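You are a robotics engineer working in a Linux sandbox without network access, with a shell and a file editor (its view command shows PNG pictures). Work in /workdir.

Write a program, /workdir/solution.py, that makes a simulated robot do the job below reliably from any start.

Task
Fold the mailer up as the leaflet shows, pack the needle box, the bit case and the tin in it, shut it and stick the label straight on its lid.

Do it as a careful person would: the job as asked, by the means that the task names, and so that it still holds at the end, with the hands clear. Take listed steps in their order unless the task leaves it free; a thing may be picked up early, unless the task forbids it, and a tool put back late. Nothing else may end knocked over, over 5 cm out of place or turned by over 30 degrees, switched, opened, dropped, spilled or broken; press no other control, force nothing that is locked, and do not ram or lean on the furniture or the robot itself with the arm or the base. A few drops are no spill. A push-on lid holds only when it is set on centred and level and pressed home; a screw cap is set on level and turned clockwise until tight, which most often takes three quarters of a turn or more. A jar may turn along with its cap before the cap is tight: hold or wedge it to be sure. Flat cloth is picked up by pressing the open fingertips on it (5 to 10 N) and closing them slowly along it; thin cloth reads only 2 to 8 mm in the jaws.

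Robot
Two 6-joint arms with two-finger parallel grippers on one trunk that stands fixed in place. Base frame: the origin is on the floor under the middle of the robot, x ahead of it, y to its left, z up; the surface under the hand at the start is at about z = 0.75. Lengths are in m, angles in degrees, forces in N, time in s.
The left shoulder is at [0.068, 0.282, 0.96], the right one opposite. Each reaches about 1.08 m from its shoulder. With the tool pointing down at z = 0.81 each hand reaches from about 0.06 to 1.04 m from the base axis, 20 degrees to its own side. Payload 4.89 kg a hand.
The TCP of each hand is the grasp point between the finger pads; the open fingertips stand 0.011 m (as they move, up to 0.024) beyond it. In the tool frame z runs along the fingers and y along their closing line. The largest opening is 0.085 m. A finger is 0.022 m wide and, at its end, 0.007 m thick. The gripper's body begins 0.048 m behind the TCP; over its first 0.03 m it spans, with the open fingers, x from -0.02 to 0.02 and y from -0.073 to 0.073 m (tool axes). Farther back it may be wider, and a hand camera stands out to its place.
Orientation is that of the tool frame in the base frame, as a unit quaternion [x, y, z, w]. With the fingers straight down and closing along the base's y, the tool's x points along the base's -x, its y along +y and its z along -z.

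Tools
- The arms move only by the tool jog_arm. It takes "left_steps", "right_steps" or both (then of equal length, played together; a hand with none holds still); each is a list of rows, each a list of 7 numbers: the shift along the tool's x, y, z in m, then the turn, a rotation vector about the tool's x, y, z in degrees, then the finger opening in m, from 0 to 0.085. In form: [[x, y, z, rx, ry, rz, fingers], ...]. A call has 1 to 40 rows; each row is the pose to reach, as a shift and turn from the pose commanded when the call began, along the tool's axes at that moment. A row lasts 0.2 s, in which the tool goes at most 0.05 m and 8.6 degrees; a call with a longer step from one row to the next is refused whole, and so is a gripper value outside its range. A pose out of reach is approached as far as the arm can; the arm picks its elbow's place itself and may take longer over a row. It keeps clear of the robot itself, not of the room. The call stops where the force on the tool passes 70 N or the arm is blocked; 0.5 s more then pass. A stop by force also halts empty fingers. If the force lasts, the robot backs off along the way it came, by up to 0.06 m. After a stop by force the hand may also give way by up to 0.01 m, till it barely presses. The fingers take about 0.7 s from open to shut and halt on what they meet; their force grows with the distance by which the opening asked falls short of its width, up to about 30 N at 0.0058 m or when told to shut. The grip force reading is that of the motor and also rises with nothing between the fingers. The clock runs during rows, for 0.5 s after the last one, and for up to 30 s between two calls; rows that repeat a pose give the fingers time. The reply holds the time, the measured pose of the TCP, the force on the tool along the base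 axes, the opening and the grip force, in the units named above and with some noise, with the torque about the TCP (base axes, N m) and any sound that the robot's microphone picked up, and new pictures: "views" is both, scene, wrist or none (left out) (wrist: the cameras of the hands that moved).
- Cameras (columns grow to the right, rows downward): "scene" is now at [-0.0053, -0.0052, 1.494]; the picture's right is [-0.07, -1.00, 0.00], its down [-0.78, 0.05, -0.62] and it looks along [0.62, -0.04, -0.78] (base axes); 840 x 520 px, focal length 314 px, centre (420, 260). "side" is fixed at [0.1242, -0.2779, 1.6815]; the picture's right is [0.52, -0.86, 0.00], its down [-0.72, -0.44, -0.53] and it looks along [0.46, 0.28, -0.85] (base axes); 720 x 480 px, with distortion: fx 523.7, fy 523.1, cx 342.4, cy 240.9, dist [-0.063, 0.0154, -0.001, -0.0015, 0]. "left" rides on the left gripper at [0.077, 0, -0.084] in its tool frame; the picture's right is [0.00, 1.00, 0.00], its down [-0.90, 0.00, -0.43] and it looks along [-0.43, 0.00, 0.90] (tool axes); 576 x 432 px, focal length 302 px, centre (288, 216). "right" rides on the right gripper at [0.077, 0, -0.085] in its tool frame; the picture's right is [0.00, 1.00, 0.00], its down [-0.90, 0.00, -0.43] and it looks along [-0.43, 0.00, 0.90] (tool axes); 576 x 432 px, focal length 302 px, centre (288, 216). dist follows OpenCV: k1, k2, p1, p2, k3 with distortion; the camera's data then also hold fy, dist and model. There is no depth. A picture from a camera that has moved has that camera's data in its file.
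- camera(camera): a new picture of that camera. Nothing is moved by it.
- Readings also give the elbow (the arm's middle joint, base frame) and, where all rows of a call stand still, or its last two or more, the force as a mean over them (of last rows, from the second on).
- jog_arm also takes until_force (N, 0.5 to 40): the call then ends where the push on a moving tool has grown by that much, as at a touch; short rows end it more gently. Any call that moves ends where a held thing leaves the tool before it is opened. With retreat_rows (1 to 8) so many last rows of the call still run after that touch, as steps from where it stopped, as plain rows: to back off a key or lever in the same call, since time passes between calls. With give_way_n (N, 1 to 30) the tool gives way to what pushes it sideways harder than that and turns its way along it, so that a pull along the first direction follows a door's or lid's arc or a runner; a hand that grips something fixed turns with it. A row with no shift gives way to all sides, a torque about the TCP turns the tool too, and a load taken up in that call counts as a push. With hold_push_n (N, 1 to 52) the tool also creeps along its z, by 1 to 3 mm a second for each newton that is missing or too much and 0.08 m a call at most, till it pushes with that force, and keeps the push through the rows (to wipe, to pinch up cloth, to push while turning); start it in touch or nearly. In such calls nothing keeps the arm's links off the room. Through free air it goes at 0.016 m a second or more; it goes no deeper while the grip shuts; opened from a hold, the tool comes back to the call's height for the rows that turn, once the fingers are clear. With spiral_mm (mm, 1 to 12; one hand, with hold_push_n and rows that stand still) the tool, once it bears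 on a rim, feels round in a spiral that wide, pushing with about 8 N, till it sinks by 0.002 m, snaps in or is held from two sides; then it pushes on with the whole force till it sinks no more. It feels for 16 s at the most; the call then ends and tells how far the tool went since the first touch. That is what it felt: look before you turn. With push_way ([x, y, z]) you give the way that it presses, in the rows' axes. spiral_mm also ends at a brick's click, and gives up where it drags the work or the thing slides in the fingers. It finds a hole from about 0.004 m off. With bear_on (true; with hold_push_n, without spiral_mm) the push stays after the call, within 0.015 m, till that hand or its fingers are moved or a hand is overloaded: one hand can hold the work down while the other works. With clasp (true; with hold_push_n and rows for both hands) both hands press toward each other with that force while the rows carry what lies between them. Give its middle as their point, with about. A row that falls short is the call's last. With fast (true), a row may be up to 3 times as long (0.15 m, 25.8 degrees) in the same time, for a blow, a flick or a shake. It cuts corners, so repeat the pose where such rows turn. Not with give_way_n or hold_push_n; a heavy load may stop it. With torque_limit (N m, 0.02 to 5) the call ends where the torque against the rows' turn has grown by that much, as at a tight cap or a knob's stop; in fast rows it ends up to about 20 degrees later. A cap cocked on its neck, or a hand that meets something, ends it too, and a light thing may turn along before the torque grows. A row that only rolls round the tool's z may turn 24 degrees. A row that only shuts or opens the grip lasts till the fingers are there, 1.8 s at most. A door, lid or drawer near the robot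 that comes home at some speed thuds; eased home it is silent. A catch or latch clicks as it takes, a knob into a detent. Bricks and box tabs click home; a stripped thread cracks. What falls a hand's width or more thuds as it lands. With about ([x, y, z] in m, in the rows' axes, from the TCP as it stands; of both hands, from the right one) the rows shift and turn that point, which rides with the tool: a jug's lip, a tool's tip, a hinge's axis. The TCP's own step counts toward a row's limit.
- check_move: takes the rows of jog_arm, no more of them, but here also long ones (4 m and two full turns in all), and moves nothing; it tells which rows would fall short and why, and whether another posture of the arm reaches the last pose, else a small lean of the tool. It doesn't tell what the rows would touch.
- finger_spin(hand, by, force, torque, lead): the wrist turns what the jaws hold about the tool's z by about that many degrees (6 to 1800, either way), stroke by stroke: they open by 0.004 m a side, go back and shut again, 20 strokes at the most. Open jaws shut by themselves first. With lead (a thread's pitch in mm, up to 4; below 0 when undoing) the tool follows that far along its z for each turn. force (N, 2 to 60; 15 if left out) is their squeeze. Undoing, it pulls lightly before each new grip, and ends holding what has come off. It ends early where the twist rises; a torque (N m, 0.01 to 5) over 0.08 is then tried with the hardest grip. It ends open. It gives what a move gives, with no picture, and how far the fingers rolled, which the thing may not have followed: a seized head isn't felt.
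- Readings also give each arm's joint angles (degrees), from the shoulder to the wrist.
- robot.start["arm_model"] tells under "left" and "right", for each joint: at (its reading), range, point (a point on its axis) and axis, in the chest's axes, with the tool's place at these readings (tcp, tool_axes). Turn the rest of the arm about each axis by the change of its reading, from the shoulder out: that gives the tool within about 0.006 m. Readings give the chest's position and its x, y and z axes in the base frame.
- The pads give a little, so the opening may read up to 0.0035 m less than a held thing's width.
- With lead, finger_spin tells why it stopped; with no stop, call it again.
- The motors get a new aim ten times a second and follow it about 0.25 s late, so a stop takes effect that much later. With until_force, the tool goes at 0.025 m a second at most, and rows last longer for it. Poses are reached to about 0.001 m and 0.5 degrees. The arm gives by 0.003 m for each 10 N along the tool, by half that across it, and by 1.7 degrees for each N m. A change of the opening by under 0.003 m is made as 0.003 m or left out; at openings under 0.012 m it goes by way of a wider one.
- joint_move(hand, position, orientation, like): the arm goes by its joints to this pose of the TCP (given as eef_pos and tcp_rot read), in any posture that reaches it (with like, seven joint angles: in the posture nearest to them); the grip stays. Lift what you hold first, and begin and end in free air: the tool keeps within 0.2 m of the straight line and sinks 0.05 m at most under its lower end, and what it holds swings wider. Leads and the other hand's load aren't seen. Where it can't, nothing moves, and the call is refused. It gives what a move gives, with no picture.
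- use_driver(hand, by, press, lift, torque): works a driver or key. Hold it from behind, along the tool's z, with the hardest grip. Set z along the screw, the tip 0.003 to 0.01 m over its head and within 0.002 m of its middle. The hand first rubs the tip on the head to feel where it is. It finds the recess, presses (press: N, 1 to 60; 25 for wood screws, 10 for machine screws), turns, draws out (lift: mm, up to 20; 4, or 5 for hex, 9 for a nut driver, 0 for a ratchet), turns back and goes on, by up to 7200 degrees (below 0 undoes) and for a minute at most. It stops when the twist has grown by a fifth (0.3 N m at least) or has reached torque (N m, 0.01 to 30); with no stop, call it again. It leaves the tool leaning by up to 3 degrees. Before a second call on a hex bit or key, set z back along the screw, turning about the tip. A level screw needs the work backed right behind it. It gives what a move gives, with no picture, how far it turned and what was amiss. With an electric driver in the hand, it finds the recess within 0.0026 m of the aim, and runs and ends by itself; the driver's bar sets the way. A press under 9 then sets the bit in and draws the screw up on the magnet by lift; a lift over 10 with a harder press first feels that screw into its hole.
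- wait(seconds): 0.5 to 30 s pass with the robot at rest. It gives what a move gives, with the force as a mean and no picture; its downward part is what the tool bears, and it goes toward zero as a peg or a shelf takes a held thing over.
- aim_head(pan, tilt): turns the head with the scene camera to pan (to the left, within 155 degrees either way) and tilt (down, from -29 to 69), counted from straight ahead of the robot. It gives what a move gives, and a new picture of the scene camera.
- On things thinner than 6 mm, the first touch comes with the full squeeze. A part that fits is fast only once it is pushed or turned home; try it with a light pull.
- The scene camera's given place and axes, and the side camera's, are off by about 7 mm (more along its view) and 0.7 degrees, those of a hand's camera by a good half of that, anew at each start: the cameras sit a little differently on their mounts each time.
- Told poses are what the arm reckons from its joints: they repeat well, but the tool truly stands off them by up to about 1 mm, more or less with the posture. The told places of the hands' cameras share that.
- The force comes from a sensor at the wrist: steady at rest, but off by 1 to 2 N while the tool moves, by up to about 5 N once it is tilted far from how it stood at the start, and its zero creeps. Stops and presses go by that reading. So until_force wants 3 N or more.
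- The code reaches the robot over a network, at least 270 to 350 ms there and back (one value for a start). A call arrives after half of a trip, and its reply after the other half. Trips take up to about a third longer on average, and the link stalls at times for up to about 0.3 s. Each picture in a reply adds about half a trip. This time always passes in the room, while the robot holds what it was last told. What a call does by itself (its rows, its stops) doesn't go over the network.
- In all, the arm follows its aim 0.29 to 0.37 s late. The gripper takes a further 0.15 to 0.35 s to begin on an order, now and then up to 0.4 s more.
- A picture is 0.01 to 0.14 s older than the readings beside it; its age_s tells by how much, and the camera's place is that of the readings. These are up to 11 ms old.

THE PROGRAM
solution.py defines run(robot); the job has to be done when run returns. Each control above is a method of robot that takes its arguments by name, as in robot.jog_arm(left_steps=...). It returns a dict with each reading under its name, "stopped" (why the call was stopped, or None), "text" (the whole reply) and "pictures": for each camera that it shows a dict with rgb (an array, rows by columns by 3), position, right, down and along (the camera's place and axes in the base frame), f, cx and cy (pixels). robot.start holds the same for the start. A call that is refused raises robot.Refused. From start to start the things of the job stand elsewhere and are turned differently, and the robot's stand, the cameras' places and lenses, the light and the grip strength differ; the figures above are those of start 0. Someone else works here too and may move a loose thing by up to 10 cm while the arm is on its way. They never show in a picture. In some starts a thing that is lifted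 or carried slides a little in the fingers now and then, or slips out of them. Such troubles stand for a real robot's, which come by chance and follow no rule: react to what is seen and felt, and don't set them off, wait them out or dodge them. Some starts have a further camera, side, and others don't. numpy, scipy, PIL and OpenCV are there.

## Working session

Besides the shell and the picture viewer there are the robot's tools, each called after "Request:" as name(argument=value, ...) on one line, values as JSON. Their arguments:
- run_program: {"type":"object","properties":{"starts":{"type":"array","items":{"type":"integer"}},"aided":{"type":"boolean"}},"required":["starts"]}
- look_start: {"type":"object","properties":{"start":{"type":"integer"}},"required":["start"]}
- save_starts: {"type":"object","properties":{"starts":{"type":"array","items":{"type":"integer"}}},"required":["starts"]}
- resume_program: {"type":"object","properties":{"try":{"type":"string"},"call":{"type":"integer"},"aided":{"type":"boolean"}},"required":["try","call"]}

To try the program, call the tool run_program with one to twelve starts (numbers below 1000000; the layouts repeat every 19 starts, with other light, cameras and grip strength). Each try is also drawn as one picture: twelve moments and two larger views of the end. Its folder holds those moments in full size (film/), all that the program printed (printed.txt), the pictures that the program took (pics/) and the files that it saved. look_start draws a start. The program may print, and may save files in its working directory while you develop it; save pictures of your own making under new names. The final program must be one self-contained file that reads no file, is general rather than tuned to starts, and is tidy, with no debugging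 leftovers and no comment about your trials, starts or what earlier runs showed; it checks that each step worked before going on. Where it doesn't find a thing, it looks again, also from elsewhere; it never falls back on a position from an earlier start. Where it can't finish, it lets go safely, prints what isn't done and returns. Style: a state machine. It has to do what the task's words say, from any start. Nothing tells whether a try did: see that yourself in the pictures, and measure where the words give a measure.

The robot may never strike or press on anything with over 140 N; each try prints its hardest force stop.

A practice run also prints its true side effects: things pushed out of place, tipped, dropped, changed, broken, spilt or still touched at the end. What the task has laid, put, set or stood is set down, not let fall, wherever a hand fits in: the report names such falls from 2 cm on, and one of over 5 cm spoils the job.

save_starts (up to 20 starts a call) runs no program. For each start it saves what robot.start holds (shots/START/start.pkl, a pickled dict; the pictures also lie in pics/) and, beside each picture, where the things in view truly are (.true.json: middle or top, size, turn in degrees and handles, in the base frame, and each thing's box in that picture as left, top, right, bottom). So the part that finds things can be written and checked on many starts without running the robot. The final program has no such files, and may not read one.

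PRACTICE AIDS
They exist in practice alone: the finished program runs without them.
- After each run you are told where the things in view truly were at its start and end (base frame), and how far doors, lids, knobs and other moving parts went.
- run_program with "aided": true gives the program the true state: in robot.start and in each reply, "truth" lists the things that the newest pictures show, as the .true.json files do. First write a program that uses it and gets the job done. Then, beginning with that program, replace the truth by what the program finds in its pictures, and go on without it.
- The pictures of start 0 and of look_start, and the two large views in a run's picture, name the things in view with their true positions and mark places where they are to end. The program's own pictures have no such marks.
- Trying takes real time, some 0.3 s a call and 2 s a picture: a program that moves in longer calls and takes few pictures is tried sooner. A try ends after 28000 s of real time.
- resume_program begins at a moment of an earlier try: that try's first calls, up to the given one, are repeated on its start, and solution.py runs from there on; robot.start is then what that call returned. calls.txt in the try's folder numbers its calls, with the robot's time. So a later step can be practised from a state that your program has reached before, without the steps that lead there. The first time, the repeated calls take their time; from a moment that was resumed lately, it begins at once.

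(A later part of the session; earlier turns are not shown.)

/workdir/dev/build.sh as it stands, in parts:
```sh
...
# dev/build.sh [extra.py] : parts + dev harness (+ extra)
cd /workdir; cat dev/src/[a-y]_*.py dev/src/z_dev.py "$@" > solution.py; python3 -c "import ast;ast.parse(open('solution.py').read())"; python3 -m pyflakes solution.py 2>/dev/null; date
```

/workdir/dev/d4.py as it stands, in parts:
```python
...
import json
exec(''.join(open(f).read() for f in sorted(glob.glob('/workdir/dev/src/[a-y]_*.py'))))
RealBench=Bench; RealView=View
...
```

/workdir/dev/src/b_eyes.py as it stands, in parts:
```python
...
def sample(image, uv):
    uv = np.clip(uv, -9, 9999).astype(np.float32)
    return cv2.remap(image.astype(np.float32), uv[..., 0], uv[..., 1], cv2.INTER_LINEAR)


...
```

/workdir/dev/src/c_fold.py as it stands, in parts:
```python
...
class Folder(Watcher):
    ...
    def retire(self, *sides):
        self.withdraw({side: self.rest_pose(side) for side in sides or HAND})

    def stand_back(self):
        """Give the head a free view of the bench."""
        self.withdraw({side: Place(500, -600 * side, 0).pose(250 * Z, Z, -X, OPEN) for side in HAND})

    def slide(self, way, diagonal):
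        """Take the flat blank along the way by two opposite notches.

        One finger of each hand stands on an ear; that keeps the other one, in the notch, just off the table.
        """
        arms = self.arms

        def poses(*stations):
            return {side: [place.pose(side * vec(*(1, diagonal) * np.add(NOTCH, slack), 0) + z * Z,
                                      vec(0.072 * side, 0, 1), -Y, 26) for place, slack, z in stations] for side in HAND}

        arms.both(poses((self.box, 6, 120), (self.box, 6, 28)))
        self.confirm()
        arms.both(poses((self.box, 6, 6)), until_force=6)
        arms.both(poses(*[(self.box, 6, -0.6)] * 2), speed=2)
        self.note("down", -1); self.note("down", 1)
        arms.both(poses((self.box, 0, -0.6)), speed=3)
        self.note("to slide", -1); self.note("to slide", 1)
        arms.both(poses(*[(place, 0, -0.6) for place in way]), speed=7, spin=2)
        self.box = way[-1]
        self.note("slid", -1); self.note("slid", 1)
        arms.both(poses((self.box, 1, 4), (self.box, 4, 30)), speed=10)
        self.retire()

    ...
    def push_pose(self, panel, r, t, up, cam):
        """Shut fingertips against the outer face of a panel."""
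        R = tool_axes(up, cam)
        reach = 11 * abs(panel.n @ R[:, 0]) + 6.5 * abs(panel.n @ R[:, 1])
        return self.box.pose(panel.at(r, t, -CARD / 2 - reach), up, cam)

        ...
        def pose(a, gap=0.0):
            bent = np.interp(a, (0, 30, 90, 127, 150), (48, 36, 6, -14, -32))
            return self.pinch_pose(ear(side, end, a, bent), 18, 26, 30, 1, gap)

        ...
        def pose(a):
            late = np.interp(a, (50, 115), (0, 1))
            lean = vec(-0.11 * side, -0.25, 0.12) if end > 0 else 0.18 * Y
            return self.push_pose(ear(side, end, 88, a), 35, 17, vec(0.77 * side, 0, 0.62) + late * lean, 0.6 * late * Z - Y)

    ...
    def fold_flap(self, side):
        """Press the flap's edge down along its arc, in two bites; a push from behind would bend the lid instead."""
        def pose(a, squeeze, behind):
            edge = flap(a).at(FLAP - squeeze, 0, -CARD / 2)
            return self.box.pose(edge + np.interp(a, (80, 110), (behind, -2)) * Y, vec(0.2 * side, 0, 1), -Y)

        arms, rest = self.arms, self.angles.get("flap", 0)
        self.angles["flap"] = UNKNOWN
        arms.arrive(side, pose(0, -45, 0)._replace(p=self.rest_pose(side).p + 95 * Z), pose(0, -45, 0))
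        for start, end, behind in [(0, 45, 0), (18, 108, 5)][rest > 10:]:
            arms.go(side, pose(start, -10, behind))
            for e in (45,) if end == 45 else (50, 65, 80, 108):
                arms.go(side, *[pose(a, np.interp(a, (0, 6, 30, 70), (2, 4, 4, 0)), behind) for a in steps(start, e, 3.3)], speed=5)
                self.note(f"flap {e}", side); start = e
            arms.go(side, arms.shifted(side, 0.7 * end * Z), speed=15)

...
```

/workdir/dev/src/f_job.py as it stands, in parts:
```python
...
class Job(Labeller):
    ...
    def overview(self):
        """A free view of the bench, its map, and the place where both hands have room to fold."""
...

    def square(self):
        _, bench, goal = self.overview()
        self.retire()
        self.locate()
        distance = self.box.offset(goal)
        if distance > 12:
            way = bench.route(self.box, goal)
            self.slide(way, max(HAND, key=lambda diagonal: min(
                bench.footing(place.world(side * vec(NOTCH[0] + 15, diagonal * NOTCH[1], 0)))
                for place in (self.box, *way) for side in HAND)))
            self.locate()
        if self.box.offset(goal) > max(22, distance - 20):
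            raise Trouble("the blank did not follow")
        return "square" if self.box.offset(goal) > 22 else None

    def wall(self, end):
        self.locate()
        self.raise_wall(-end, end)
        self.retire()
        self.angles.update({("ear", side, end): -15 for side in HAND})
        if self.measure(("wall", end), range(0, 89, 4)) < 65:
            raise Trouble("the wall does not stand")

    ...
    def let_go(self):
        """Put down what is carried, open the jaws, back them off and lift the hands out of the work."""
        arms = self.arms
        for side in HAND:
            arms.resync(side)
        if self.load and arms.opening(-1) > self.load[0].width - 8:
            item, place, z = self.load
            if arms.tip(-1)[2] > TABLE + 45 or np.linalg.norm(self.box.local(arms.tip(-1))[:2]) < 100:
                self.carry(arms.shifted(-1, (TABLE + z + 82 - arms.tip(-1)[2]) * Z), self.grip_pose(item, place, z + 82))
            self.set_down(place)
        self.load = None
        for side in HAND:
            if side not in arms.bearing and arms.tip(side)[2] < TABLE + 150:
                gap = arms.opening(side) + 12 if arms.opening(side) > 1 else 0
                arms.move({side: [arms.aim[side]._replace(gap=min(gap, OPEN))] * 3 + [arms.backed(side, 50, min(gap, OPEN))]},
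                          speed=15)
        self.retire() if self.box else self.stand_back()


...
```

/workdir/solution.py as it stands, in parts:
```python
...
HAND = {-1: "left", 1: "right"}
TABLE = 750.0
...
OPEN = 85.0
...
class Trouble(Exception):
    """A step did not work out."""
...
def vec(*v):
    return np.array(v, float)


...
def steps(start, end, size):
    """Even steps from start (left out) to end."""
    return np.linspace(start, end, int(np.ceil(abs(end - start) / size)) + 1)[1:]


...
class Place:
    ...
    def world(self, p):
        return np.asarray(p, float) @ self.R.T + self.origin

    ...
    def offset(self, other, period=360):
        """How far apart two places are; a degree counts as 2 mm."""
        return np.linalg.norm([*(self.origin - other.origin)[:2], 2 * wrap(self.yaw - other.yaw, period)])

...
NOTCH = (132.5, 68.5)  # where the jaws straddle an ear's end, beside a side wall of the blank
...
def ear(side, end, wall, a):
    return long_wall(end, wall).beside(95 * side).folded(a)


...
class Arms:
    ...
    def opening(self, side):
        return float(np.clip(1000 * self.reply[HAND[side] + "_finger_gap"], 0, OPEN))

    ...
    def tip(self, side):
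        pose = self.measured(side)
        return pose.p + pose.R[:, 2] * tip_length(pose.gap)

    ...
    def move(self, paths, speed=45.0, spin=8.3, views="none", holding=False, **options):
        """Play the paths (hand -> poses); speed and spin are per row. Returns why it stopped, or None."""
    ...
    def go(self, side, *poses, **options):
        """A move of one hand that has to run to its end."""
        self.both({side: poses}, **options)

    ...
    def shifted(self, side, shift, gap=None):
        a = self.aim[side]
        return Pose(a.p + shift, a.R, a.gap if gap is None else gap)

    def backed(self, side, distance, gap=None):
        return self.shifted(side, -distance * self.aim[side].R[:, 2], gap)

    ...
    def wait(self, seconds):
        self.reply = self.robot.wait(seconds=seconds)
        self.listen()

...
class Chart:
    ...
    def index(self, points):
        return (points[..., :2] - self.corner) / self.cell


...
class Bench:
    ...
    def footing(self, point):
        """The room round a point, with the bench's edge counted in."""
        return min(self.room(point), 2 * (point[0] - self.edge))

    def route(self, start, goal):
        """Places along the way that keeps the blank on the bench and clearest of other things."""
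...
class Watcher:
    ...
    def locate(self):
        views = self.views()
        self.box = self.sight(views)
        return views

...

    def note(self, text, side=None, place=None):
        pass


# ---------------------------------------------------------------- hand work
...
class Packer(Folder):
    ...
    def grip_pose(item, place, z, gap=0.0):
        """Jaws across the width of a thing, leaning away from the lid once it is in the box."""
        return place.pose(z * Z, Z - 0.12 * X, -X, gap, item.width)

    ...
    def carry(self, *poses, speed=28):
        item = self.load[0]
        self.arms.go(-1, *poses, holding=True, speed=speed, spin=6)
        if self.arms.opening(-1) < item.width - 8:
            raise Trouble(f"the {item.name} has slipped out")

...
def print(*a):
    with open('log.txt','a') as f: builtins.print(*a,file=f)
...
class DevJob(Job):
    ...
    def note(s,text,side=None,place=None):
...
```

```bash
cd /workdir && python3 - <<'E'
p='dev/src/c_fold.py'; s=open(p).read()
old=s[s.index("            for e in (45,) if end"):s.index("            arms.go(side, arms.shifted(side, 0.7 * end * Z)")]
s=s.replace(old,'''            arms.go(side, *[pose(a, np.interp(a, (0, 6, 30, 70), (2, 4, 4, 0)), behind) for a in steps(start, end, 3.3)],
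                    speed=5)
            arms.wait(end / 50)
            self.note(f"flap {end}", side)
''')
s=s.replace('''        self.note("down", -1); self.note("down", 1)\n''','').replace('''        self.note("to slide", -1); self.note("to slide", 1)\n''','').replace('''self.note("slid", -1); self.note("slid", 1)''','''self.note("slid", 1)''')
open(p,'w').write(s)
p='dev/src/f_job.py'; s=open(p).read()
old=s[s.index("    def square(self):"):s.index("    def wall(self, end):")]
new='''    def square(self):
        """Slide the blank to the free place; the harder it follows, the farther off it may stay."""
        _, bench, goal = self.overview()
        self.retire()
        self.locate()
        distance, near = self.box.offset(goal), 22 + 6 * self.attempt
        if distance > 12:
            way = bench.route(self.box, goal)
            self.slide(way, max(HAND, key=lambda diagonal: min(
                bench.footing(place.world(side * vec(NOTCH[0] + 15, diagonal * NOTCH[1], 0)))
                for place in (self.box, *way) for side in HAND)))
            self.locate()
        if self.box.offset(goal) > max(near, distance - 20):
            raise Trouble("the blank did not follow")
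        return "square" if self.box.offset(goal) > near else None

'''
s=s.replace(old,new)
open(p,'w').write(s)
E
cat > dev/final.sh <<'E'
#!/bin/bash
# dev/final.sh : clean build, no harness, no notes
cd /workdir; python3 - <<'P'
import glob,re,ast
s=''.join(open(f).read() for f in sorted(glob.glob('dev/src/[a-y]_*.py')))
s=s.replace('''\n    def note(self, text, side=None, place=None):\n        pass\n''','')
s=''.join(l for l in s.splitlines(True) if not re.match(r'\s*(self|job)\.note\(.*\)\s*$',l))
assert 'note(' not in s; ast.parse(s); open('solution.py','w').write(s)
print(len(s.splitlines()),'lines, longest',max(map(len,s.splitlines())))
P
python3 -m pyflakes solution.py; md5sum solution.py; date
E
chmod +x dev/final.sh; dev/final.sh; awk 'length>120{print FNR": "length}' solution.py | tr '\n' ' '; python3 -m pycodestyle --max-line-length=125 solution.py 2>&1 | head
```

```text
1302 lines, longest 126
0fca61607306a40d9fff65b40980e2d0  solution.py
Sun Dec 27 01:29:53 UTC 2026
407: 122 447: 121 656: 121 751: 125 795: 122 856: 121 1244: 121 1250: 126 
python3.13: No module named pycodestyle
python3.13: No module named pyflakes
```

```bash
cd /workdir && sed -i 's|arms.wait(end / 50)|arms.wait(1)|' dev/src/c_fold.py && dev/final.sh 2>/dev/null; awk 'length>120{print FNR": "$0}' solution.py; cat > dev/lint.py <<'E'
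import ast,builtins,symtable,re,collections
src=open('solution.py').read(); t=ast.parse(src)
top=symtable.symtable(src,'s','exec'); G={s.get_name() for s in top.get_symbols() if s.is_assigned() or s.is_imported() or s.is_namespace()}
def walk(tb):
    for s in tb.get_symbols():
        if s.is_global() and s.is_referenced() and s.get_name() not in G and not hasattr(builtins,s.get_name()): print('undefined',s.get_name(),tb.get_name())
    for c in tb.get_children(): walk(c)
walk(top)
words=collections.Counter(re.findall(r'[A-Za-z_]\w*',src))
for n in ast.walk(t):
    if isinstance(n,(ast.FunctionDef,ast.ClassDef)) and words[n.name]<2: print('unused def',n.name)
    if isinstance(n,ast.FunctionDef):
        st={x.id for x in ast.walk(n) if isinstance(x,ast.Name) and isinstance(x.ctx,ast.Store)}|{a.arg for a in n.args.args}
        ld={x.id for x in ast.walk(n) if isinstance(x,ast.Name) and isinstance(x.ctx,ast.Load)}
        for v in st-ld-{'_','self'}: print('unused var',v,n.name)
for g in G:
    if words[g]<2: print('unused global',g)
E
python3 dev/lint.py
```

```text
1302 lines, longest 126
3c15f08ef8b2e8a1f228254c3e3f2ab8  solution.py
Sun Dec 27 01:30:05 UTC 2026
407:         return self.position + self.axes @ mount[:3], self.axes @ Rotation.from_rotvec(np.radians(mount[3:6])).as_matrix()
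447:         warm, card, table = sample(self.warm, line) - 0.33, sample(self.card, line) > 0.5, sample(self.table, line) > 0.5
656:                                       vec(0.072 * side, 0, 1), -Y, 26) for place, slack, z in stations] for side in HAND}
751:             return self.push_pose(ear(side, end, 88, a), 35, 17, vec(0.77 * side, 0, 0.62) + late * lean, 0.6 * late * Z - Y)
795:             lean, backing = np.interp(roll, (70, 100, 170), (44, 20, 0)), np.interp(roll, (70, 92, 125), (138, 104, 99.8))
856:             arms.go(side, *[pose(a, np.interp(a, (0, 6, 30, 70), (2, 4, 4, 0)), behind) for a in steps(start, end, 3.3)],
1244:                 self.carry(arms.shifted(-1, (TABLE + z + 82 - arms.tip(-1)[2]) * Z), self.grip_pose(item, place, z + 82))
1250:                 arms.move({side: [arms.aim[side]._replace(gap=min(gap, OPEN))] * 3 + [arms.backed(side, 50, min(gap, OPEN))]},
```

```bash
cd /workdir && python3 - <<'E'
def rep(p,a,b):
    p='dev/src/'+p; s=open(p).read(); assert s.count(a)==1,(p,a); open(p,'w').write(s.replace(a,b))
rep('b_eyes.py','''        return self.position + self.axes @ mount[:3], self.axes @ Rotation.from_rotvec(np.radians(mount[3:6])).as_matrix()
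''','''        twist = Rotation.from_rotvec(np.radians(mount[3:6])).as_matrix()
        return self.position + self.axes @ mount[:3], self.axes @ twist
''')
rep('b_eyes.py','''        warm, card, table = sample(self.warm, line) - 0.33, sample(self.card, line) > 0.5, sample(self.table, line) > 0.5
''','''        warm = sample(self.warm, line) - 0.33
        card, table = sample(self.card, line) > 0.5, sample(self.table, line) > 0.5
''')
rep('c_fold.py','''                                      vec(0.072 * side, 0, 1), -Y, 26) for place, slack, z in stations] for side in HAND}
''','''                                      vec(0.072 * side, 0, 1), -Y, 26)
                           for place, slack, z in stations] for side in HAND}
''')
rep('c_fold.py','''            return self.push_pose(ear(side, end, 88, a), 35, 17, vec(0.77 * side, 0, 0.62) + late * lean, 0.6 * late * Z - Y)
''','''            up = vec(0.77 * side, 0, 0.62) + late * lean
            return self.push_pose(ear(side, end, 88, a), 35, 17, up, 0.6 * late * Z - Y)
''')
rep('c_fold.py','''            lean, backing = np.interp(roll, (70, 100, 170), (44, 20, 0)), np.interp(roll, (70, 92, 125), (138, 104, 99.8))
''','''            lean = np.interp(roll, (70, 100, 170), (44, 20, 0))
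            backing = np.interp(roll, (70, 92, 125), (138, 104, 99.8))
''')
rep('c_fold.py','''            arms.go(side, *[pose(a, np.interp(a, (0, 6, 30, 70), (2, 4, 4, 0)), behind) for a in steps(start, end, 3.3)],
                    speed=5)
''','''            arc = [pose(a, np.interp(a, (0, 6, 30, 70), (2, 4, 4, 0)), behind) for a in steps(start, end, 3.3)]
            arms.go(side, *arc, speed=5)
''')
rep('f_job.py','''                self.carry(arms.shifted(-1, (TABLE + z + 82 - arms.tip(-1)[2]) * Z), self.grip_pose(item, place, z + 82))
''','''                rise = TABLE + z + 82 - arms.tip(-1)[2]
                self.carry(arms.shifted(-1, rise * Z), self.grip_pose(item, place, z + 82))
''')
rep('f_job.py','''                gap = arms.opening(side) + 12 if arms.opening(side) > 1 else 0
                arms.move({side: [arms.aim[side]._replace(gap=min(gap, OPEN))] * 3 + [arms.backed(side, 50, min(gap, OPEN))]},
                          speed=15)
        self.retire() if self.box else self.stand_back()
''','''                gap = min(arms.opening(side) + 12, OPEN) if arms.opening(side) > 1 else 0
                arms.move({side: [arms.aim[side]._replace(gap=gap)] * 3 + [arms.backed(side, 50, gap)]}, speed=15)
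        if self.box:
            self.retire()
        else:
            self.stand_back()
''')
E
sed -i 's/^python3 -m pyflakes solution.py; /python3 dev\/lint.py; /' dev/final.sh; dev/final.sh; python3 dev/d4.py 5 p 1 10 2>&1 | tail -30; cp -r dev/src backup/src_038
```

```text
1310 lines, longest 120
865c99aac861edd6612d9a7c9b565697  solution.py
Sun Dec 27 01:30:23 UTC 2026
## 1
  [344] right side roll_side:822<side: r:card=3
  [348] right side roll_side:822<side: r:card=2
  [353] right side seat_tabs:836<side: r:card=5
  [400] left side roll_side:822<side: l:card=3
  [404] left side roll_side:822<side: l:card=2
  [409] left side seat_tabs:836<side: l:card=5
  end None 713 [465.         126.50637603 750.        ]
## 10
  [371] right side roll_side:822<side: r:card=3
  [375] right side roll_side:822<side: r:card=2
  [379] right side seat_tabs:836<side: r:card=5
  [427] left side roll_side:822<side: l:card=3
  [431] left side roll_side:822<side: l:card=2
  [436] left side seat_tabs:836<side: l:card=5
  end None 740 [465. 120. 750.]
```

Request:
run_program(starts=[38,39,40,41,42,43,44,45,46,47,48,49])

```text
start 38: the program ran to its end; ended at 1056 s after 494 calls; force stops 0; side effects: none; picture: runs/038_start38/film.png
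truly, at the start (base frame, m): mailer middle [0.626, -0.102, 0.752], turned -77.0 degrees; needle box middle [0.702, 0.174, 0.759], turned -54.0 degrees; mailer inside top [0.63, -0.101, 0.753], turned -77.0 degrees; bit case middle [0.508, 0.332, 0.758], turned 22.0 degrees; tin middle [0.532, 0.216, 0.758], turned -138.0 degrees; label middle [0.501, -0.419, 0.826], turned -123.0 degrees; mailer right front ear middle [0.568, -0.237, 0.752], turned to 0.0 degrees (shut 90.0, open 0.0); mailer right outer wall middle [0.655, -0.231, 0.752], turned to 0.0 degrees (shut 90.0, open 0.0); mailer front wall middle [0.541, -0.121, 0.752], turned to -0.0 degrees (shut 90.0, open 0.0); mailer right wall top middle [0.664, -0.268, 0.752], turned to -0.0 degrees (shut 90.0, open 0.0); mailer right inner wall middle [0.672, -0.304, 0.752], turned to -0.0 degrees (shut 90.0, open 0.0); mailer right back ear middle [0.737, -0.199, 0.752], turned to -0.0 degrees (shut 90.0, open 0.0); mailer back wall middle [0.712, -0.083, 0.752], turned to 0.0 degrees (shut 90.0, open 0.0); mailer left inner wall middle [0.581, 0.099, 0.752], turned to -0.0 degrees (shut 90.0, open 0.0); mailer left front ear middle [0.516, -0.005, 0.752], turned to 0.0 degrees (shut 90.0, open 0.0); label feeder middle [0.552, -0.453, 0.787], turned -123.0 degrees
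truly, at the end (base frame, m): mailer middle [0.583, 0.103, 0.751], turned -90.0 degrees; needle box middle [0.584, 0.158, 0.762], turned 0.0 degrees; mailer inside top [0.587, 0.103, 0.753], turned -90.0 degrees; bit case middle [0.586, 0.043, 0.761], turned 1.0 degrees; tin middle [0.584, 0.099, 0.761], turned -139.0 degrees; label middle [0.583, 0.083, 0.819], turned -91.0 degrees; mailer left wall top middle [0.584, 0.198, 0.82], turned to 86.9 degrees (shut 90.0, open 0.0); mailer right wall top middle [0.583, 0.008, 0.82], turned to 86.1 degrees (shut 90.0, open 0.0); mailer left front ear middle [0.554, 0.198, 0.784], turned to 89.5 degrees (shut 90.0, open 0.0); mailer left outer wall middle [0.584, 0.201, 0.786], turned to 89.6 degrees (shut 90.0, open 0.0); mailer right front ear middle [0.552, 0.008, 0.784], turned to 89.5 degrees (shut 90.0, open 0.0); mailer right outer wall middle [0.583, 0.004, 0.786], turned to 89.6 degrees (shut 90.0, open 0.0); mailer left inner wall middle [0.584, 0.194, 0.786], turned to 92.5 degrees (shut 90.0, open 0.0); mailer left lid wing middle [0.586, 0.187, 0.792], turned to 95.4 degrees (shut 90.0, open 0.0); mailer right inner wall middle [0.583, 0.011, 0.787], turned to 93.2 degrees (shut 90.0, open 0.0); mailer right lid wing middle [0.584, 0.018, 0.792], turned to 94.3 degrees (shut 90.0, open 0.0)
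truly, parts that move: mailer right front ear turns from 90 (shut) to 0 (open) degrees: 0 at the start, -33.9 to 159.7 on the way, 89.5 at the end; mailer right outer wall turns from 90 (shut) to 0 (open) degrees: 0 at the start, 0 to 90.4 on the way, 89.6 at the end; mailer front wall turns from 90 (shut) to 0 (open) degrees: -0 at the start, -0 to 148.2 on the way, 89.3 at the end; mailer right wall top turns from 90 (shut) to 0 (open) degrees: -0 at the start, -3 to 88 on the way, 86.1 at the end; mailer right inner wall turns from 90 (shut) to 0 (open) degrees: -0 at the start, -0 to 128.2 on the way, 93.2 at the end; mailer right back ear turns from 90 (shut) to 0 (open) degrees: -0 at the start, -13.1 to 159.2 on the way, 89.5 at the end; mailer back wall turns from 90 (shut) to 0 (open) degrees: 0 at the start, -0.1 to 148.1 on the way, 91 at the end; mailer left inner wall turns from 90 (shut) to 0 (open) degrees: -0 at the start, -0 to 126.3 on the way, 92.5 at the end
The mailer is folded, packed, shut and labelled.

start 39: the program ran to its end; ended at 989 s after 480 calls; force stops 0; side effects: none; picture: runs/038_start39/film.png
truly, at the start (base frame, m): mailer middle [0.449, 0.074, 0.752], turned -94.0 degrees; needle box middle [0.446, 0.512, 0.759], turned 84.0 degrees; mailer inside top [0.453, 0.074, 0.753], turned -94.0 degrees; bit case middle [0.501, 0.411, 0.758], turned -122.0 degrees; tin middle [0.625, 0.321, 0.758], turned 17.0 degrees; label middle [0.529, -0.23, 0.826], turned -115.0 degrees; mailer right back ear middle [0.527, -0.051, 0.752], turned to -0.0 degrees (shut 90.0, open 0.0); mailer right lid wing middle [0.614, -0.05, 0.751], turned to 0.0 degrees (shut 90.0, open 0.0); mailer right outer wall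 middle [0.439, -0.058, 0.752], turned to 0.0 degrees (shut 90.0, open 0.0); mailer right wall top middle [0.437, -0.095, 0.752], turned to -0.0 degrees (shut 90.0, open 0.0); label feeder middle [0.584, -0.256, 0.787], turned -115.0 degrees; mailer right inner wall middle [0.434, -0.132, 0.752], turned to -0.0 degrees (shut 90.0, open 0.0); mailer back wall middle [0.537, 0.068, 0.752], turned to 0.0 degrees (shut 90.0, open 0.0); mailer lid middle [0.623, 0.062, 0.751], turned to 0.0 degrees (shut 90.0, open 0.0); mailer tuck flap middle [0.705, 0.056, 0.751], turned to 0.0 degrees (shut 90.0, open 0.0); mailer right front ear middle [0.354, -0.038, 0.752], turned to 0.0 degrees (shut 90.0, open 0.0)
truly, at the end (base frame, m): mailer middle [0.463, 0.13, 0.751], turned -96.0 degrees; needle box middle [0.47, 0.182, 0.762], turned -5.0 degrees; mailer inside top [0.467, 0.13, 0.753], turned -96.0 degrees; bit case middle [0.459, 0.072, 0.761], turned 175.0 degrees; tin middle [0.461, 0.125, 0.761], turned 9.0 degrees; label middle [0.463, 0.111, 0.819], turned -97.0 degrees; mailer left wall top middle [0.473, 0.225, 0.82], turned to 89.8 degrees (shut 90.0, open 0.0); mailer right wall top middle [0.454, 0.035, 0.82], turned to 85.5 degrees (shut 90.0, open 0.0); mailer left front ear middle [0.442, 0.228, 0.784], turned to 89.5 degrees (shut 90.0, open 0.0); mailer left outer wall middle [0.473, 0.228, 0.786], turned to 89.6 degrees (shut 90.0, open 0.0); mailer right front ear middle [0.423, 0.039, 0.784], turned to 89.7 degrees (shut 90.0, open 0.0); mailer right outer wall middle [0.453, 0.032, 0.786], turned to 89.6 degrees (shut 90.0, open 0.0); mailer left lid wing middle [0.474, 0.215, 0.792], turned to 94.0 degrees (shut 90.0, open 0.0); mailer left inner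 wall middle [0.472, 0.221, 0.786], turned to 89.6 degrees (shut 90.0, open 0.0); mailer right lid wing middle [0.456, 0.045, 0.792], turned to 92.8 degrees (shut 90.0, open 0.0); mailer right inner wall middle [0.454, 0.039, 0.787], turned to 93.9 degrees (shut 90.0, open 0.0)
truly, parts that move: mailer right back ear turns from 90 (shut) to 0 (open) degrees: -0 at the start, -13.1 to 157.7 on the way, 89.5 at the end; mailer right lid wing turns from 90 (shut) to 0 (open) degrees: 0 at the start, 0 to 161.2 on the way, 92.8 at the end; mailer right outer wall turns from 90 (shut) to 0 (open) degrees: 0 at the start, -0.1 to 90.4 on the way, 89.6 at the end; mailer right wall top turns from 90 (shut) to 0 (open) degrees: -0 at the start, -3.2 to 87.2 on the way, 85.5 at the end; mailer right inner wall turns from 90 (shut) to 0 (open) degrees: -0 at the start, -0 to 126 on the way, 93.9 at the end; mailer back wall turns from 90 (shut) to 0 (open) degrees: 0 at the start, -0.1 to 148.3 on the way, 91 at the end; mailer lid turns from 90 (shut) to 0 (open) degrees: 0 at the start, -2.5 to 91.5 on the way, 91.5 at the end; mailer tuck flap turns from 90 (shut) to 0 (open) degrees: 0 at the start, 0 to 110.5 on the way, 88.1 at the end
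Could not press the label on: the holding hand finds nothing to press on
The mailer is folded, packed, shut and labelled.

start 40: the program ran to its end; ended at 1020 s after 515 calls; force stops 0; side effects: none; picture: runs/038_start40/film.png
truly, at the start (base frame, m): mailer middle [0.743, 0.028, 0.752], turned -99.0 degrees; needle box middle [0.906, 0.268, 0.759], turned 163.0 degrees; mailer inside top [0.747, 0.028, 0.753], turned -99.0 degrees; bit case middle [0.766, 0.399, 0.758], turned 46.0 degrees; tin middle [0.659, 0.423, 0.758], turned 56.0 degrees; label middle [0.767, -0.277, 0.826], turned -59.0 degrees; mailer left front ear middle [0.675, 0.159, 0.752], turned to 0.0 degrees (shut 90.0, open 0.0); mailer left inner wall middle [0.774, 0.232, 0.752], turned to -0.0 degrees (shut 90.0, open 0.0); mailer left wall top middle [0.768, 0.196, 0.752], turned to -0.0 degrees (shut 90.0, open 0.0); mailer right front ear middle [0.639, -0.076, 0.752], turned to 0.0 degrees (shut 90.0, open 0.0); mailer left outer wall middle [0.763, 0.159, 0.752], turned to 0.0 degrees (shut 90.0, open 0.0); mailer right inner wall middle [0.711, -0.176, 0.752], turned to -0.0 degrees (shut 90.0, open 0.0); mailer front wall middle [0.656, 0.041, 0.752], turned to -0.0 degrees (shut 90.0, open 0.0); mailer right wall top middle [0.717, -0.14, 0.752], turned to -0.0 degrees (shut 90.0, open 0.0); mailer right outer wall middle [0.723, -0.103, 0.752], turned to 0.0 degrees (shut 90.0, open 0.0); label feeder middle [0.82, -0.246, 0.787], turned -59.0 degrees
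truly, at the end (base frame, m): mailer middle [0.672, 0.11, 0.751], turned -88.0 degrees; needle box middle [0.672, 0.164, 0.762], turned -177.0 degrees; mailer inside top [0.676, 0.11, 0.753], turned -88.0 degrees; bit case middle [0.677, 0.053, 0.761], turned 1.0 degrees; tin middle [0.672, 0.106, 0.761], turned 58.0 degrees; label middle [0.673, 0.089, 0.819], turned -88.0 degrees; mailer left wall top middle [0.669, 0.205, 0.82], turned to 85.9 degrees (shut 90.0, open 0.0); mailer right wall top middle [0.674, 0.014, 0.82], turned to 84.6 degrees (shut 90.0, open 0.0); mailer left front ear middle [0.639, 0.204, 0.784], turned to 89.5 degrees (shut 90.0, open 0.0); mailer left outer wall middle [0.669, 0.208, 0.786], turned to 89.6 degrees (shut 90.0, open 0.0); mailer right front ear middle [0.644, 0.014, 0.784], turned to 89.5 degrees (shut 90.0, open 0.0); mailer right outer wall middle [0.674, 0.011, 0.786], turned to 89.6 degrees (shut 90.0, open 0.0); mailer left inner wall middle [0.669, 0.201, 0.787], turned to 93.4 degrees (shut 90.0, open 0.0); mailer left lid wing middle [0.671, 0.195, 0.792], turned to 94.3 degrees (shut 90.0, open 0.0); mailer right inner wall middle [0.674, 0.018, 0.787], turned to 94.8 degrees (shut 90.0, open 0.0); mailer right lid wing middle [0.676, 0.025, 0.792], turned to 94.8 degrees (shut 90.0, open 0.0)
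truly, parts that move: mailer left front ear turns from 90 (shut) to 0 (open) degrees: 0 at the start, -27.8 to 160.5 on the way, 89.5 at the end; mailer left inner wall turns from 90 (shut) to 0 (open) degrees: -0 at the start, -0 to 125.4 on the way, 93.4 at the end; mailer left wall top turns from 90 (shut) to 0 (open) degrees: -0 at the start, -3 to 87.9 on the way, 85.9 at the end; mailer right front ear turns from 90 (shut) to 0 (open) degrees: 0 at the start, -32.7 to 159 on the way, 89.5 at the end; mailer left outer wall turns from 90 (shut) to 0 (open) degrees: 0 at the start, 0 to 90.4 on the way, 89.6 at the end; mailer right inner wall turns from 90 (shut) to 0 (open) degrees: -0 at the start, -0 to 125.9 on the way, 94.8 at the end; mailer front wall turns from 90 (shut) to 0 (open) degrees: -0 at the start, -0 to 148.2 on the way, 89.3 at the end; mailer right wall top turns from 90 (shut) to 0 (open) degrees: -0 at the start, -3 to 86.3 on the way, 84.6 at the end
The mailer is folded, packed, shut and labelled.

start 41: the program ran to its end; ended at 964 s after 479 calls; force stops 0; side effects: none; picture: runs/038_start41/film.png
truly, at the start (base frame, m): mailer middle [0.621, 0.134, 0.752], turned -99.0 degrees; needle box middle [0.652, 0.552, 0.759], turned 135.0 degrees; mailer inside top [0.625, 0.133, 0.753], turned -99.0 degrees; bit case middle [0.777, 0.343, 0.758], turned 103.0 degrees; tin middle [0.84, 0.45, 0.758], turned 55.0 degrees; label middle [0.716, -0.269, 0.826], turned -68.0 degrees; mailer right inner wall middle [0.588, -0.07, 0.752], turned to -0.0 degrees (shut 90.0, open 0.0); mailer right wall top middle [0.594, -0.034, 0.752], turned to -0.0 degrees (shut 90.0, open 0.0); mailer right outer wall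 middle [0.6, 0.003, 0.752], turned to 0.0 degrees (shut 90.0, open 0.0); mailer right front ear middle [0.516, 0.031, 0.752], turned to 0.0 degrees (shut 90.0, open 0.0); mailer right back ear middle [0.687, 0.003, 0.752], turned to -0.0 degrees (shut 90.0, open 0.0); mailer left inner wall middle [0.654, 0.338, 0.752], turned to -0.0 degrees (shut 90.0, open 0.0); mailer left wall top middle [0.648, 0.302, 0.752], turned to -0.0 degrees (shut 90.0, open 0.0); mailer left front ear middle [0.554, 0.265, 0.752], turned to 0.0 degrees (shut 90.0, open 0.0); mailer left outer wall middle [0.642, 0.265, 0.752], turned to 0.0 degrees (shut 90.0, open 0.0); mailer right lid wing middle [0.775, -0.005, 0.751], turned to 0.0 degrees (shut 90.0, open 0.0)
truly, at the end (base frame, m): mailer middle [0.62, 0.123, 0.751], turned -100.0 degrees; needle box middle [0.63, 0.175, 0.762], turned 171.0 degrees; mailer inside top [0.624, 0.122, 0.753], turned -100.0 degrees; bit case middle [0.616, 0.066, 0.761], turned 170.0 degrees; tin middle [0.622, 0.118, 0.761], turned 47.0 degrees; label middle [0.615, 0.105, 0.819], turned -99.0 degrees; mailer left wall top middle [0.637, 0.217, 0.82], turned to 86.6 degrees (shut 90.0, open 0.0); mailer right wall top middle [0.603, 0.029, 0.82], turned to 83.2 degrees (shut 90.0, open 0.0); mailer left front ear middle [0.607, 0.222, 0.784], turned to 89.5 degrees (shut 90.0, open 0.0); mailer right front ear middle [0.574, 0.035, 0.784], turned to 89.5 degrees (shut 90.0, open 0.0); mailer left outer wall middle [0.637, 0.22, 0.786], turned to 89.6 degrees (shut 90.0, open 0.0); mailer right outer wall middle [0.603, 0.026, 0.786], turned to 89.6 degrees (shut 90.0, open 0.0); mailer left lid wing middle [0.637, 0.208, 0.792], turned to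 92.2 degrees (shut 90.0, open 0.0); mailer left inner wall middle [0.636, 0.213, 0.786], turned to 92.8 degrees (shut 90.0, open 0.0); mailer right inner wall middle [0.604, 0.033, 0.787], turned to 96.1 degrees (shut 90.0, open 0.0); mailer right lid wing middle [0.607, 0.039, 0.792], turned to 93.2 degrees (shut 90.0, open 0.0)
truly, parts that move: mailer right inner wall turns from 90 (shut) to 0 (open) degrees: -0 at the start, -0 to 124 on the way, 96.1 at the end; mailer right wall top turns from 90 (shut) to 0 (open) degrees: -0 at the start, -3 to 84.8 on the way, 83.2 at the end; mailer right outer wall turns from 90 (shut) to 0 (open) degrees: 0 at the start, -0.1 to 90.4 on the way, 89.6 at the end; mailer right front ear turns from 90 (shut) to 0 (open) degrees: 0 at the start, -34 to 159 on the way, 89.5 at the end; mailer right back ear turns from 90 (shut) to 0 (open) degrees: -0 at the start, -12 to 158.5 on the way, 89.5 at the end; mailer left inner wall turns from 90 (shut) to 0 (open) degrees: -0 at the start, -0 to 126.8 on the way, 92.8 at the end; mailer left wall top turns from 90 (shut) to 0 (open) degrees: -0 at the start, -2.8 to 88.5 on the way, 86.6 at the end; mailer left front ear turns from 90 (shut) to 0 (open) degrees: 0 at the start, -25.4 to 162.2 on the way, 89.5 at the end
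The mailer is folded, packed, shut and labelled.

start 42: the program ran to its end; ended at 1008 s after 502 calls; force stops 0; side effects: none; picture: runs/038_start42/film.png
truly, at the start (base frame, m): mailer middle [0.556, -0.055, 0.752], turned -92.0 degrees; needle box middle [0.53, 0.261, 0.759], turned 130.0 degrees; mailer inside top [0.56, -0.055, 0.753], turned -92.0 degrees; bit case middle [0.663, 0.202, 0.758], turned 38.0 degrees; tin middle [0.766, 0.273, 0.758], turned 42.0 degrees; label middle [0.564, -0.394, 0.826], turned -69.0 degrees; mailer left inner wall middle [0.564, 0.151, 0.752], turned to -0.0 degrees (shut 90.0, open 0.0); mailer left wall top middle [0.562, 0.115, 0.752], turned to -0.0 degrees (shut 90.0, open 0.0); label feeder middle [0.621, -0.372, 0.787], turned -69.0 degrees; mailer left outer wall middle [0.561, 0.077, 0.752], turned to 0.0 degrees (shut 90.0, open 0.0); mailer right inner wall middle [0.548, -0.261, 0.752], turned to -0.0 degrees (shut 90.0, open 0.0); mailer right wall top middle [0.549, -0.225, 0.752], turned to -0.0 degrees (shut 90.0, open 0.0); mailer right outer wall middle [0.551, -0.187, 0.752], turned to 0.0 degrees (shut 90.0, open 0.0); mailer right back ear middle [0.638, -0.177, 0.752], turned to -0.0 degrees (shut 90.0, open 0.0); mailer left front ear middle [0.474, 0.067, 0.752], turned to 0.0 degrees (shut 90.0, open 0.0); mailer left back ear middle [0.647, 0.06, 0.752], turned to -0.0 degrees (shut 90.0, open 0.0)
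truly, at the end (base frame, m): mailer middle [0.525, 0.119, 0.751], turned -96.0 degrees; needle box middle [0.532, 0.171, 0.762], turned 175.0 degrees; mailer inside top [0.529, 0.118, 0.753], turned -96.0 degrees; bit case middle [0.524, 0.061, 0.761], turned -4.0 degrees; label middle [0.523, 0.102, 0.819], turned -93.0 degrees; mailer left wall top middle [0.535, 0.213, 0.82], turned to 87.6 degrees (shut 90.0, open 0.0); mailer right wall top middle [0.515, 0.024, 0.82], turned to 85.3 degrees (shut 90.0, open 0.0); mailer left front ear middle [0.505, 0.216, 0.784], turned to 89.5 degrees (shut 90.0, open 0.0); mailer left outer wall middle [0.536, 0.217, 0.786], turned to 89.6 degrees (shut 90.0, open 0.0); mailer right front ear middle [0.485, 0.027, 0.784], turned to 89.6 degrees (shut 90.0, open 0.0); mailer right outer wall middle [0.515, 0.021, 0.786], turned to 89.6 degrees (shut 90.0, open 0.0); mailer left lid wing middle [0.536, 0.203, 0.792], turned to 94.5 degrees (shut 90.0, open 0.0); mailer left inner wall middle [0.535, 0.209, 0.786], turned to 91.8 degrees (shut 90.0, open 0.0); mailer right inner wall middle [0.516, 0.028, 0.787], turned to 94.1 degrees (shut 90.0, open 0.0); mailer right lid wing middle [0.518, 0.034, 0.792], turned to 94.6 degrees (shut 90.0, open 0.0); mailer left back ear middle [0.565, 0.21, 0.784], turned to 89.5 degrees (shut 90.0, open 0.0)
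truly, parts that move: mailer left inner wall turns from 90 (shut) to 0 (open) degrees: -0 at the start, -0.3 to 127.7 on the way, 91.8 at the end; mailer left wall top turns from 90 (shut) to 0 (open) degrees: -0 at the start, -2.9 to 89.5 on the way, 87.6 at the end; mailer left outer wall turns from 90 (shut) to 0 (open) degrees: 0 at the start, 0 to 90.4 on the way, 89.6 at the end; mailer right inner wall turns from 90 (shut) to 0 (open) degrees: -0 at the start, -0 to 128.4 on the way, 94.1 at the end; mailer right wall top turns from 90 (shut) to 0 (open) degrees: -0 at the start, -3 to 87.2 on the way, 85.3 at the end; mailer right outer wall turns from 90 (shut) to 0 (open) degrees: 0 at the start, -0.1 to 90.4 on the way, 89.6 at the end; mailer right back ear turns from 90 (shut) to 0 (open) degrees: -0 at the start, -10.8 to 157.7 on the way, 89.5 at the end; mailer left front ear turns from 90 (shut) to 0 (open) degrees: 0 at the start, -21.8 to 160.3 on the way, 89.5 at the end
The mailer is folded, packed, shut and labelled.

start 43: the program ran to its end; ended at 1096 s after 532 calls; force stops 0; side effects: none; picture: runs/038_start43/film.png
truly, at the start (base frame, m): mailer middle [0.612, 0.031, 0.752], turned -99.0 degrees; needle box middle [0.771, 0.245, 0.759], turned -131.0 degrees; mailer inside top [0.616, 0.03, 0.753], turned -99.0 degrees; bit case middle [0.559, 0.278, 0.758], turned -16.0 degrees; tin middle [0.497, 0.196, 0.758], turned 141.0 degrees; label middle [0.511, -0.314, 0.826], turned -120.0 degrees; mailer right outer wall middle [0.592, -0.1, 0.752], turned to 0.0 degrees (shut 90.0, open 0.0); mailer right wall top middle [0.586, -0.137, 0.752], turned to -0.0 degrees (shut 90.0, open 0.0); mailer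 right front ear middle [0.508, -0.073, 0.752], turned to 0.0 degrees (shut 90.0, open 0.0); mailer right inner wall middle [0.58, -0.173, 0.752], turned to -0.0 degrees (shut 90.0, open 0.0); mailer right back ear middle [0.679, -0.1, 0.752], turned to -0.0 degrees (shut 90.0, open 0.0); mailer front wall middle [0.525, 0.044, 0.752], turned to -0.0 degrees (shut 90.0, open 0.0); mailer left inner wall middle [0.643, 0.235, 0.752], turned to -0.0 degrees (shut 90.0, open 0.0); label feeder middle [0.564, -0.344, 0.787], turned -120.0 degrees; mailer back wall middle [0.699, 0.017, 0.752], turned to 0.0 degrees (shut 90.0, open 0.0); mailer left wall top middle [0.638, 0.199, 0.752], turned to -0.0 degrees (shut 90.0, open 0.0)
truly, at the end (base frame, m): mailer middle [0.57, 0.13, 0.751], turned -93.0 degrees; needle box middle [0.575, 0.182, 0.762], turned 177.0 degrees; mailer inside top [0.574, 0.129, 0.753], turned -93.0 degrees; bit case middle [0.57, 0.072, 0.761], turned -1.0 degrees; tin middle [0.568, 0.125, 0.761], turned 143.0 degrees; label middle [0.571, 0.11, 0.819], turned -93.0 degrees; mailer left wall top middle [0.575, 0.225, 0.82], turned to 88.0 degrees (shut 90.0, open 0.0); mailer right wall top middle [0.565, 0.034, 0.82], turned to 85.6 degrees (shut 90.0, open 0.0); mailer left front ear middle [0.545, 0.226, 0.784], turned to 89.5 degrees (shut 90.0, open 0.0); mailer right front ear middle [0.535, 0.036, 0.784], turned to 89.5 degrees (shut 90.0, open 0.0); mailer left outer wall middle [0.576, 0.228, 0.786], turned to 89.6 degrees (shut 90.0, open 0.0); mailer right outer wall middle [0.565, 0.031, 0.786], turned to 89.6 degrees (shut 90.0, open 0.0); mailer left lid wing middle [0.577, 0.215, 0.792], turned to 93.0 degrees (shut 90.0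, open 0.0); mailer left inner wall middle [0.575, 0.221, 0.786], turned to 91.4 degrees (shut 90.0, open 0.0); mailer right lid wing middle [0.568, 0.044, 0.792], turned to 93.3 degrees (shut 90.0, open 0.0); mailer right inner wall middle [0.566, 0.038, 0.787], turned to 93.8 degrees (shut 90.0, open 0.0)
truly, parts that move: mailer right outer wall turns from 90 (shut) to 0 (open) degrees: 0 at the start, 0 to 90.4 on the way, 89.6 at the end; mailer right wall top turns from 90 (shut) to 0 (open) degrees: -0 at the start, -3.1 to 87.9 on the way, 85.6 at the end; mailer right front ear turns from 90 (shut) to 0 (open) degrees: 0 at the start, -33.6 to 161.8 on the way, 89.5 at the end; mailer right inner wall turns from 90 (shut) to 0 (open) degrees: -0 at the start, -0 to 125.8 on the way, 93.8 at the end; mailer right back ear turns from 90 (shut) to 0 (open) degrees: -0 at the start, -13.1 to 157.9 on the way, 89.5 at the end; mailer front wall turns from 90 (shut) to 0 (open) degrees: -0 at the start, -0 to 148.6 on the way, 89.3 at the end; mailer left inner wall turns from 90 (shut) to 0 (open) degrees: -0 at the start, -0 to 126.2 on the way, 91.4 at the end; mailer back wall turns from 90 (shut) to 0 (open) degrees: 0 at the start, -0.1 to 148.2 on the way, 91 at the end
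Could not pack the bit case: stopped in row 14 (left hand): the held thing left the tool; the commanded pose is now the measured one
The mailer is folded, packed, shut and labelled.

start 44: the program ran to its end; ended at 1018 s after 496 calls; force stops 0; side effects: none; picture: runs/038_start44/film.png
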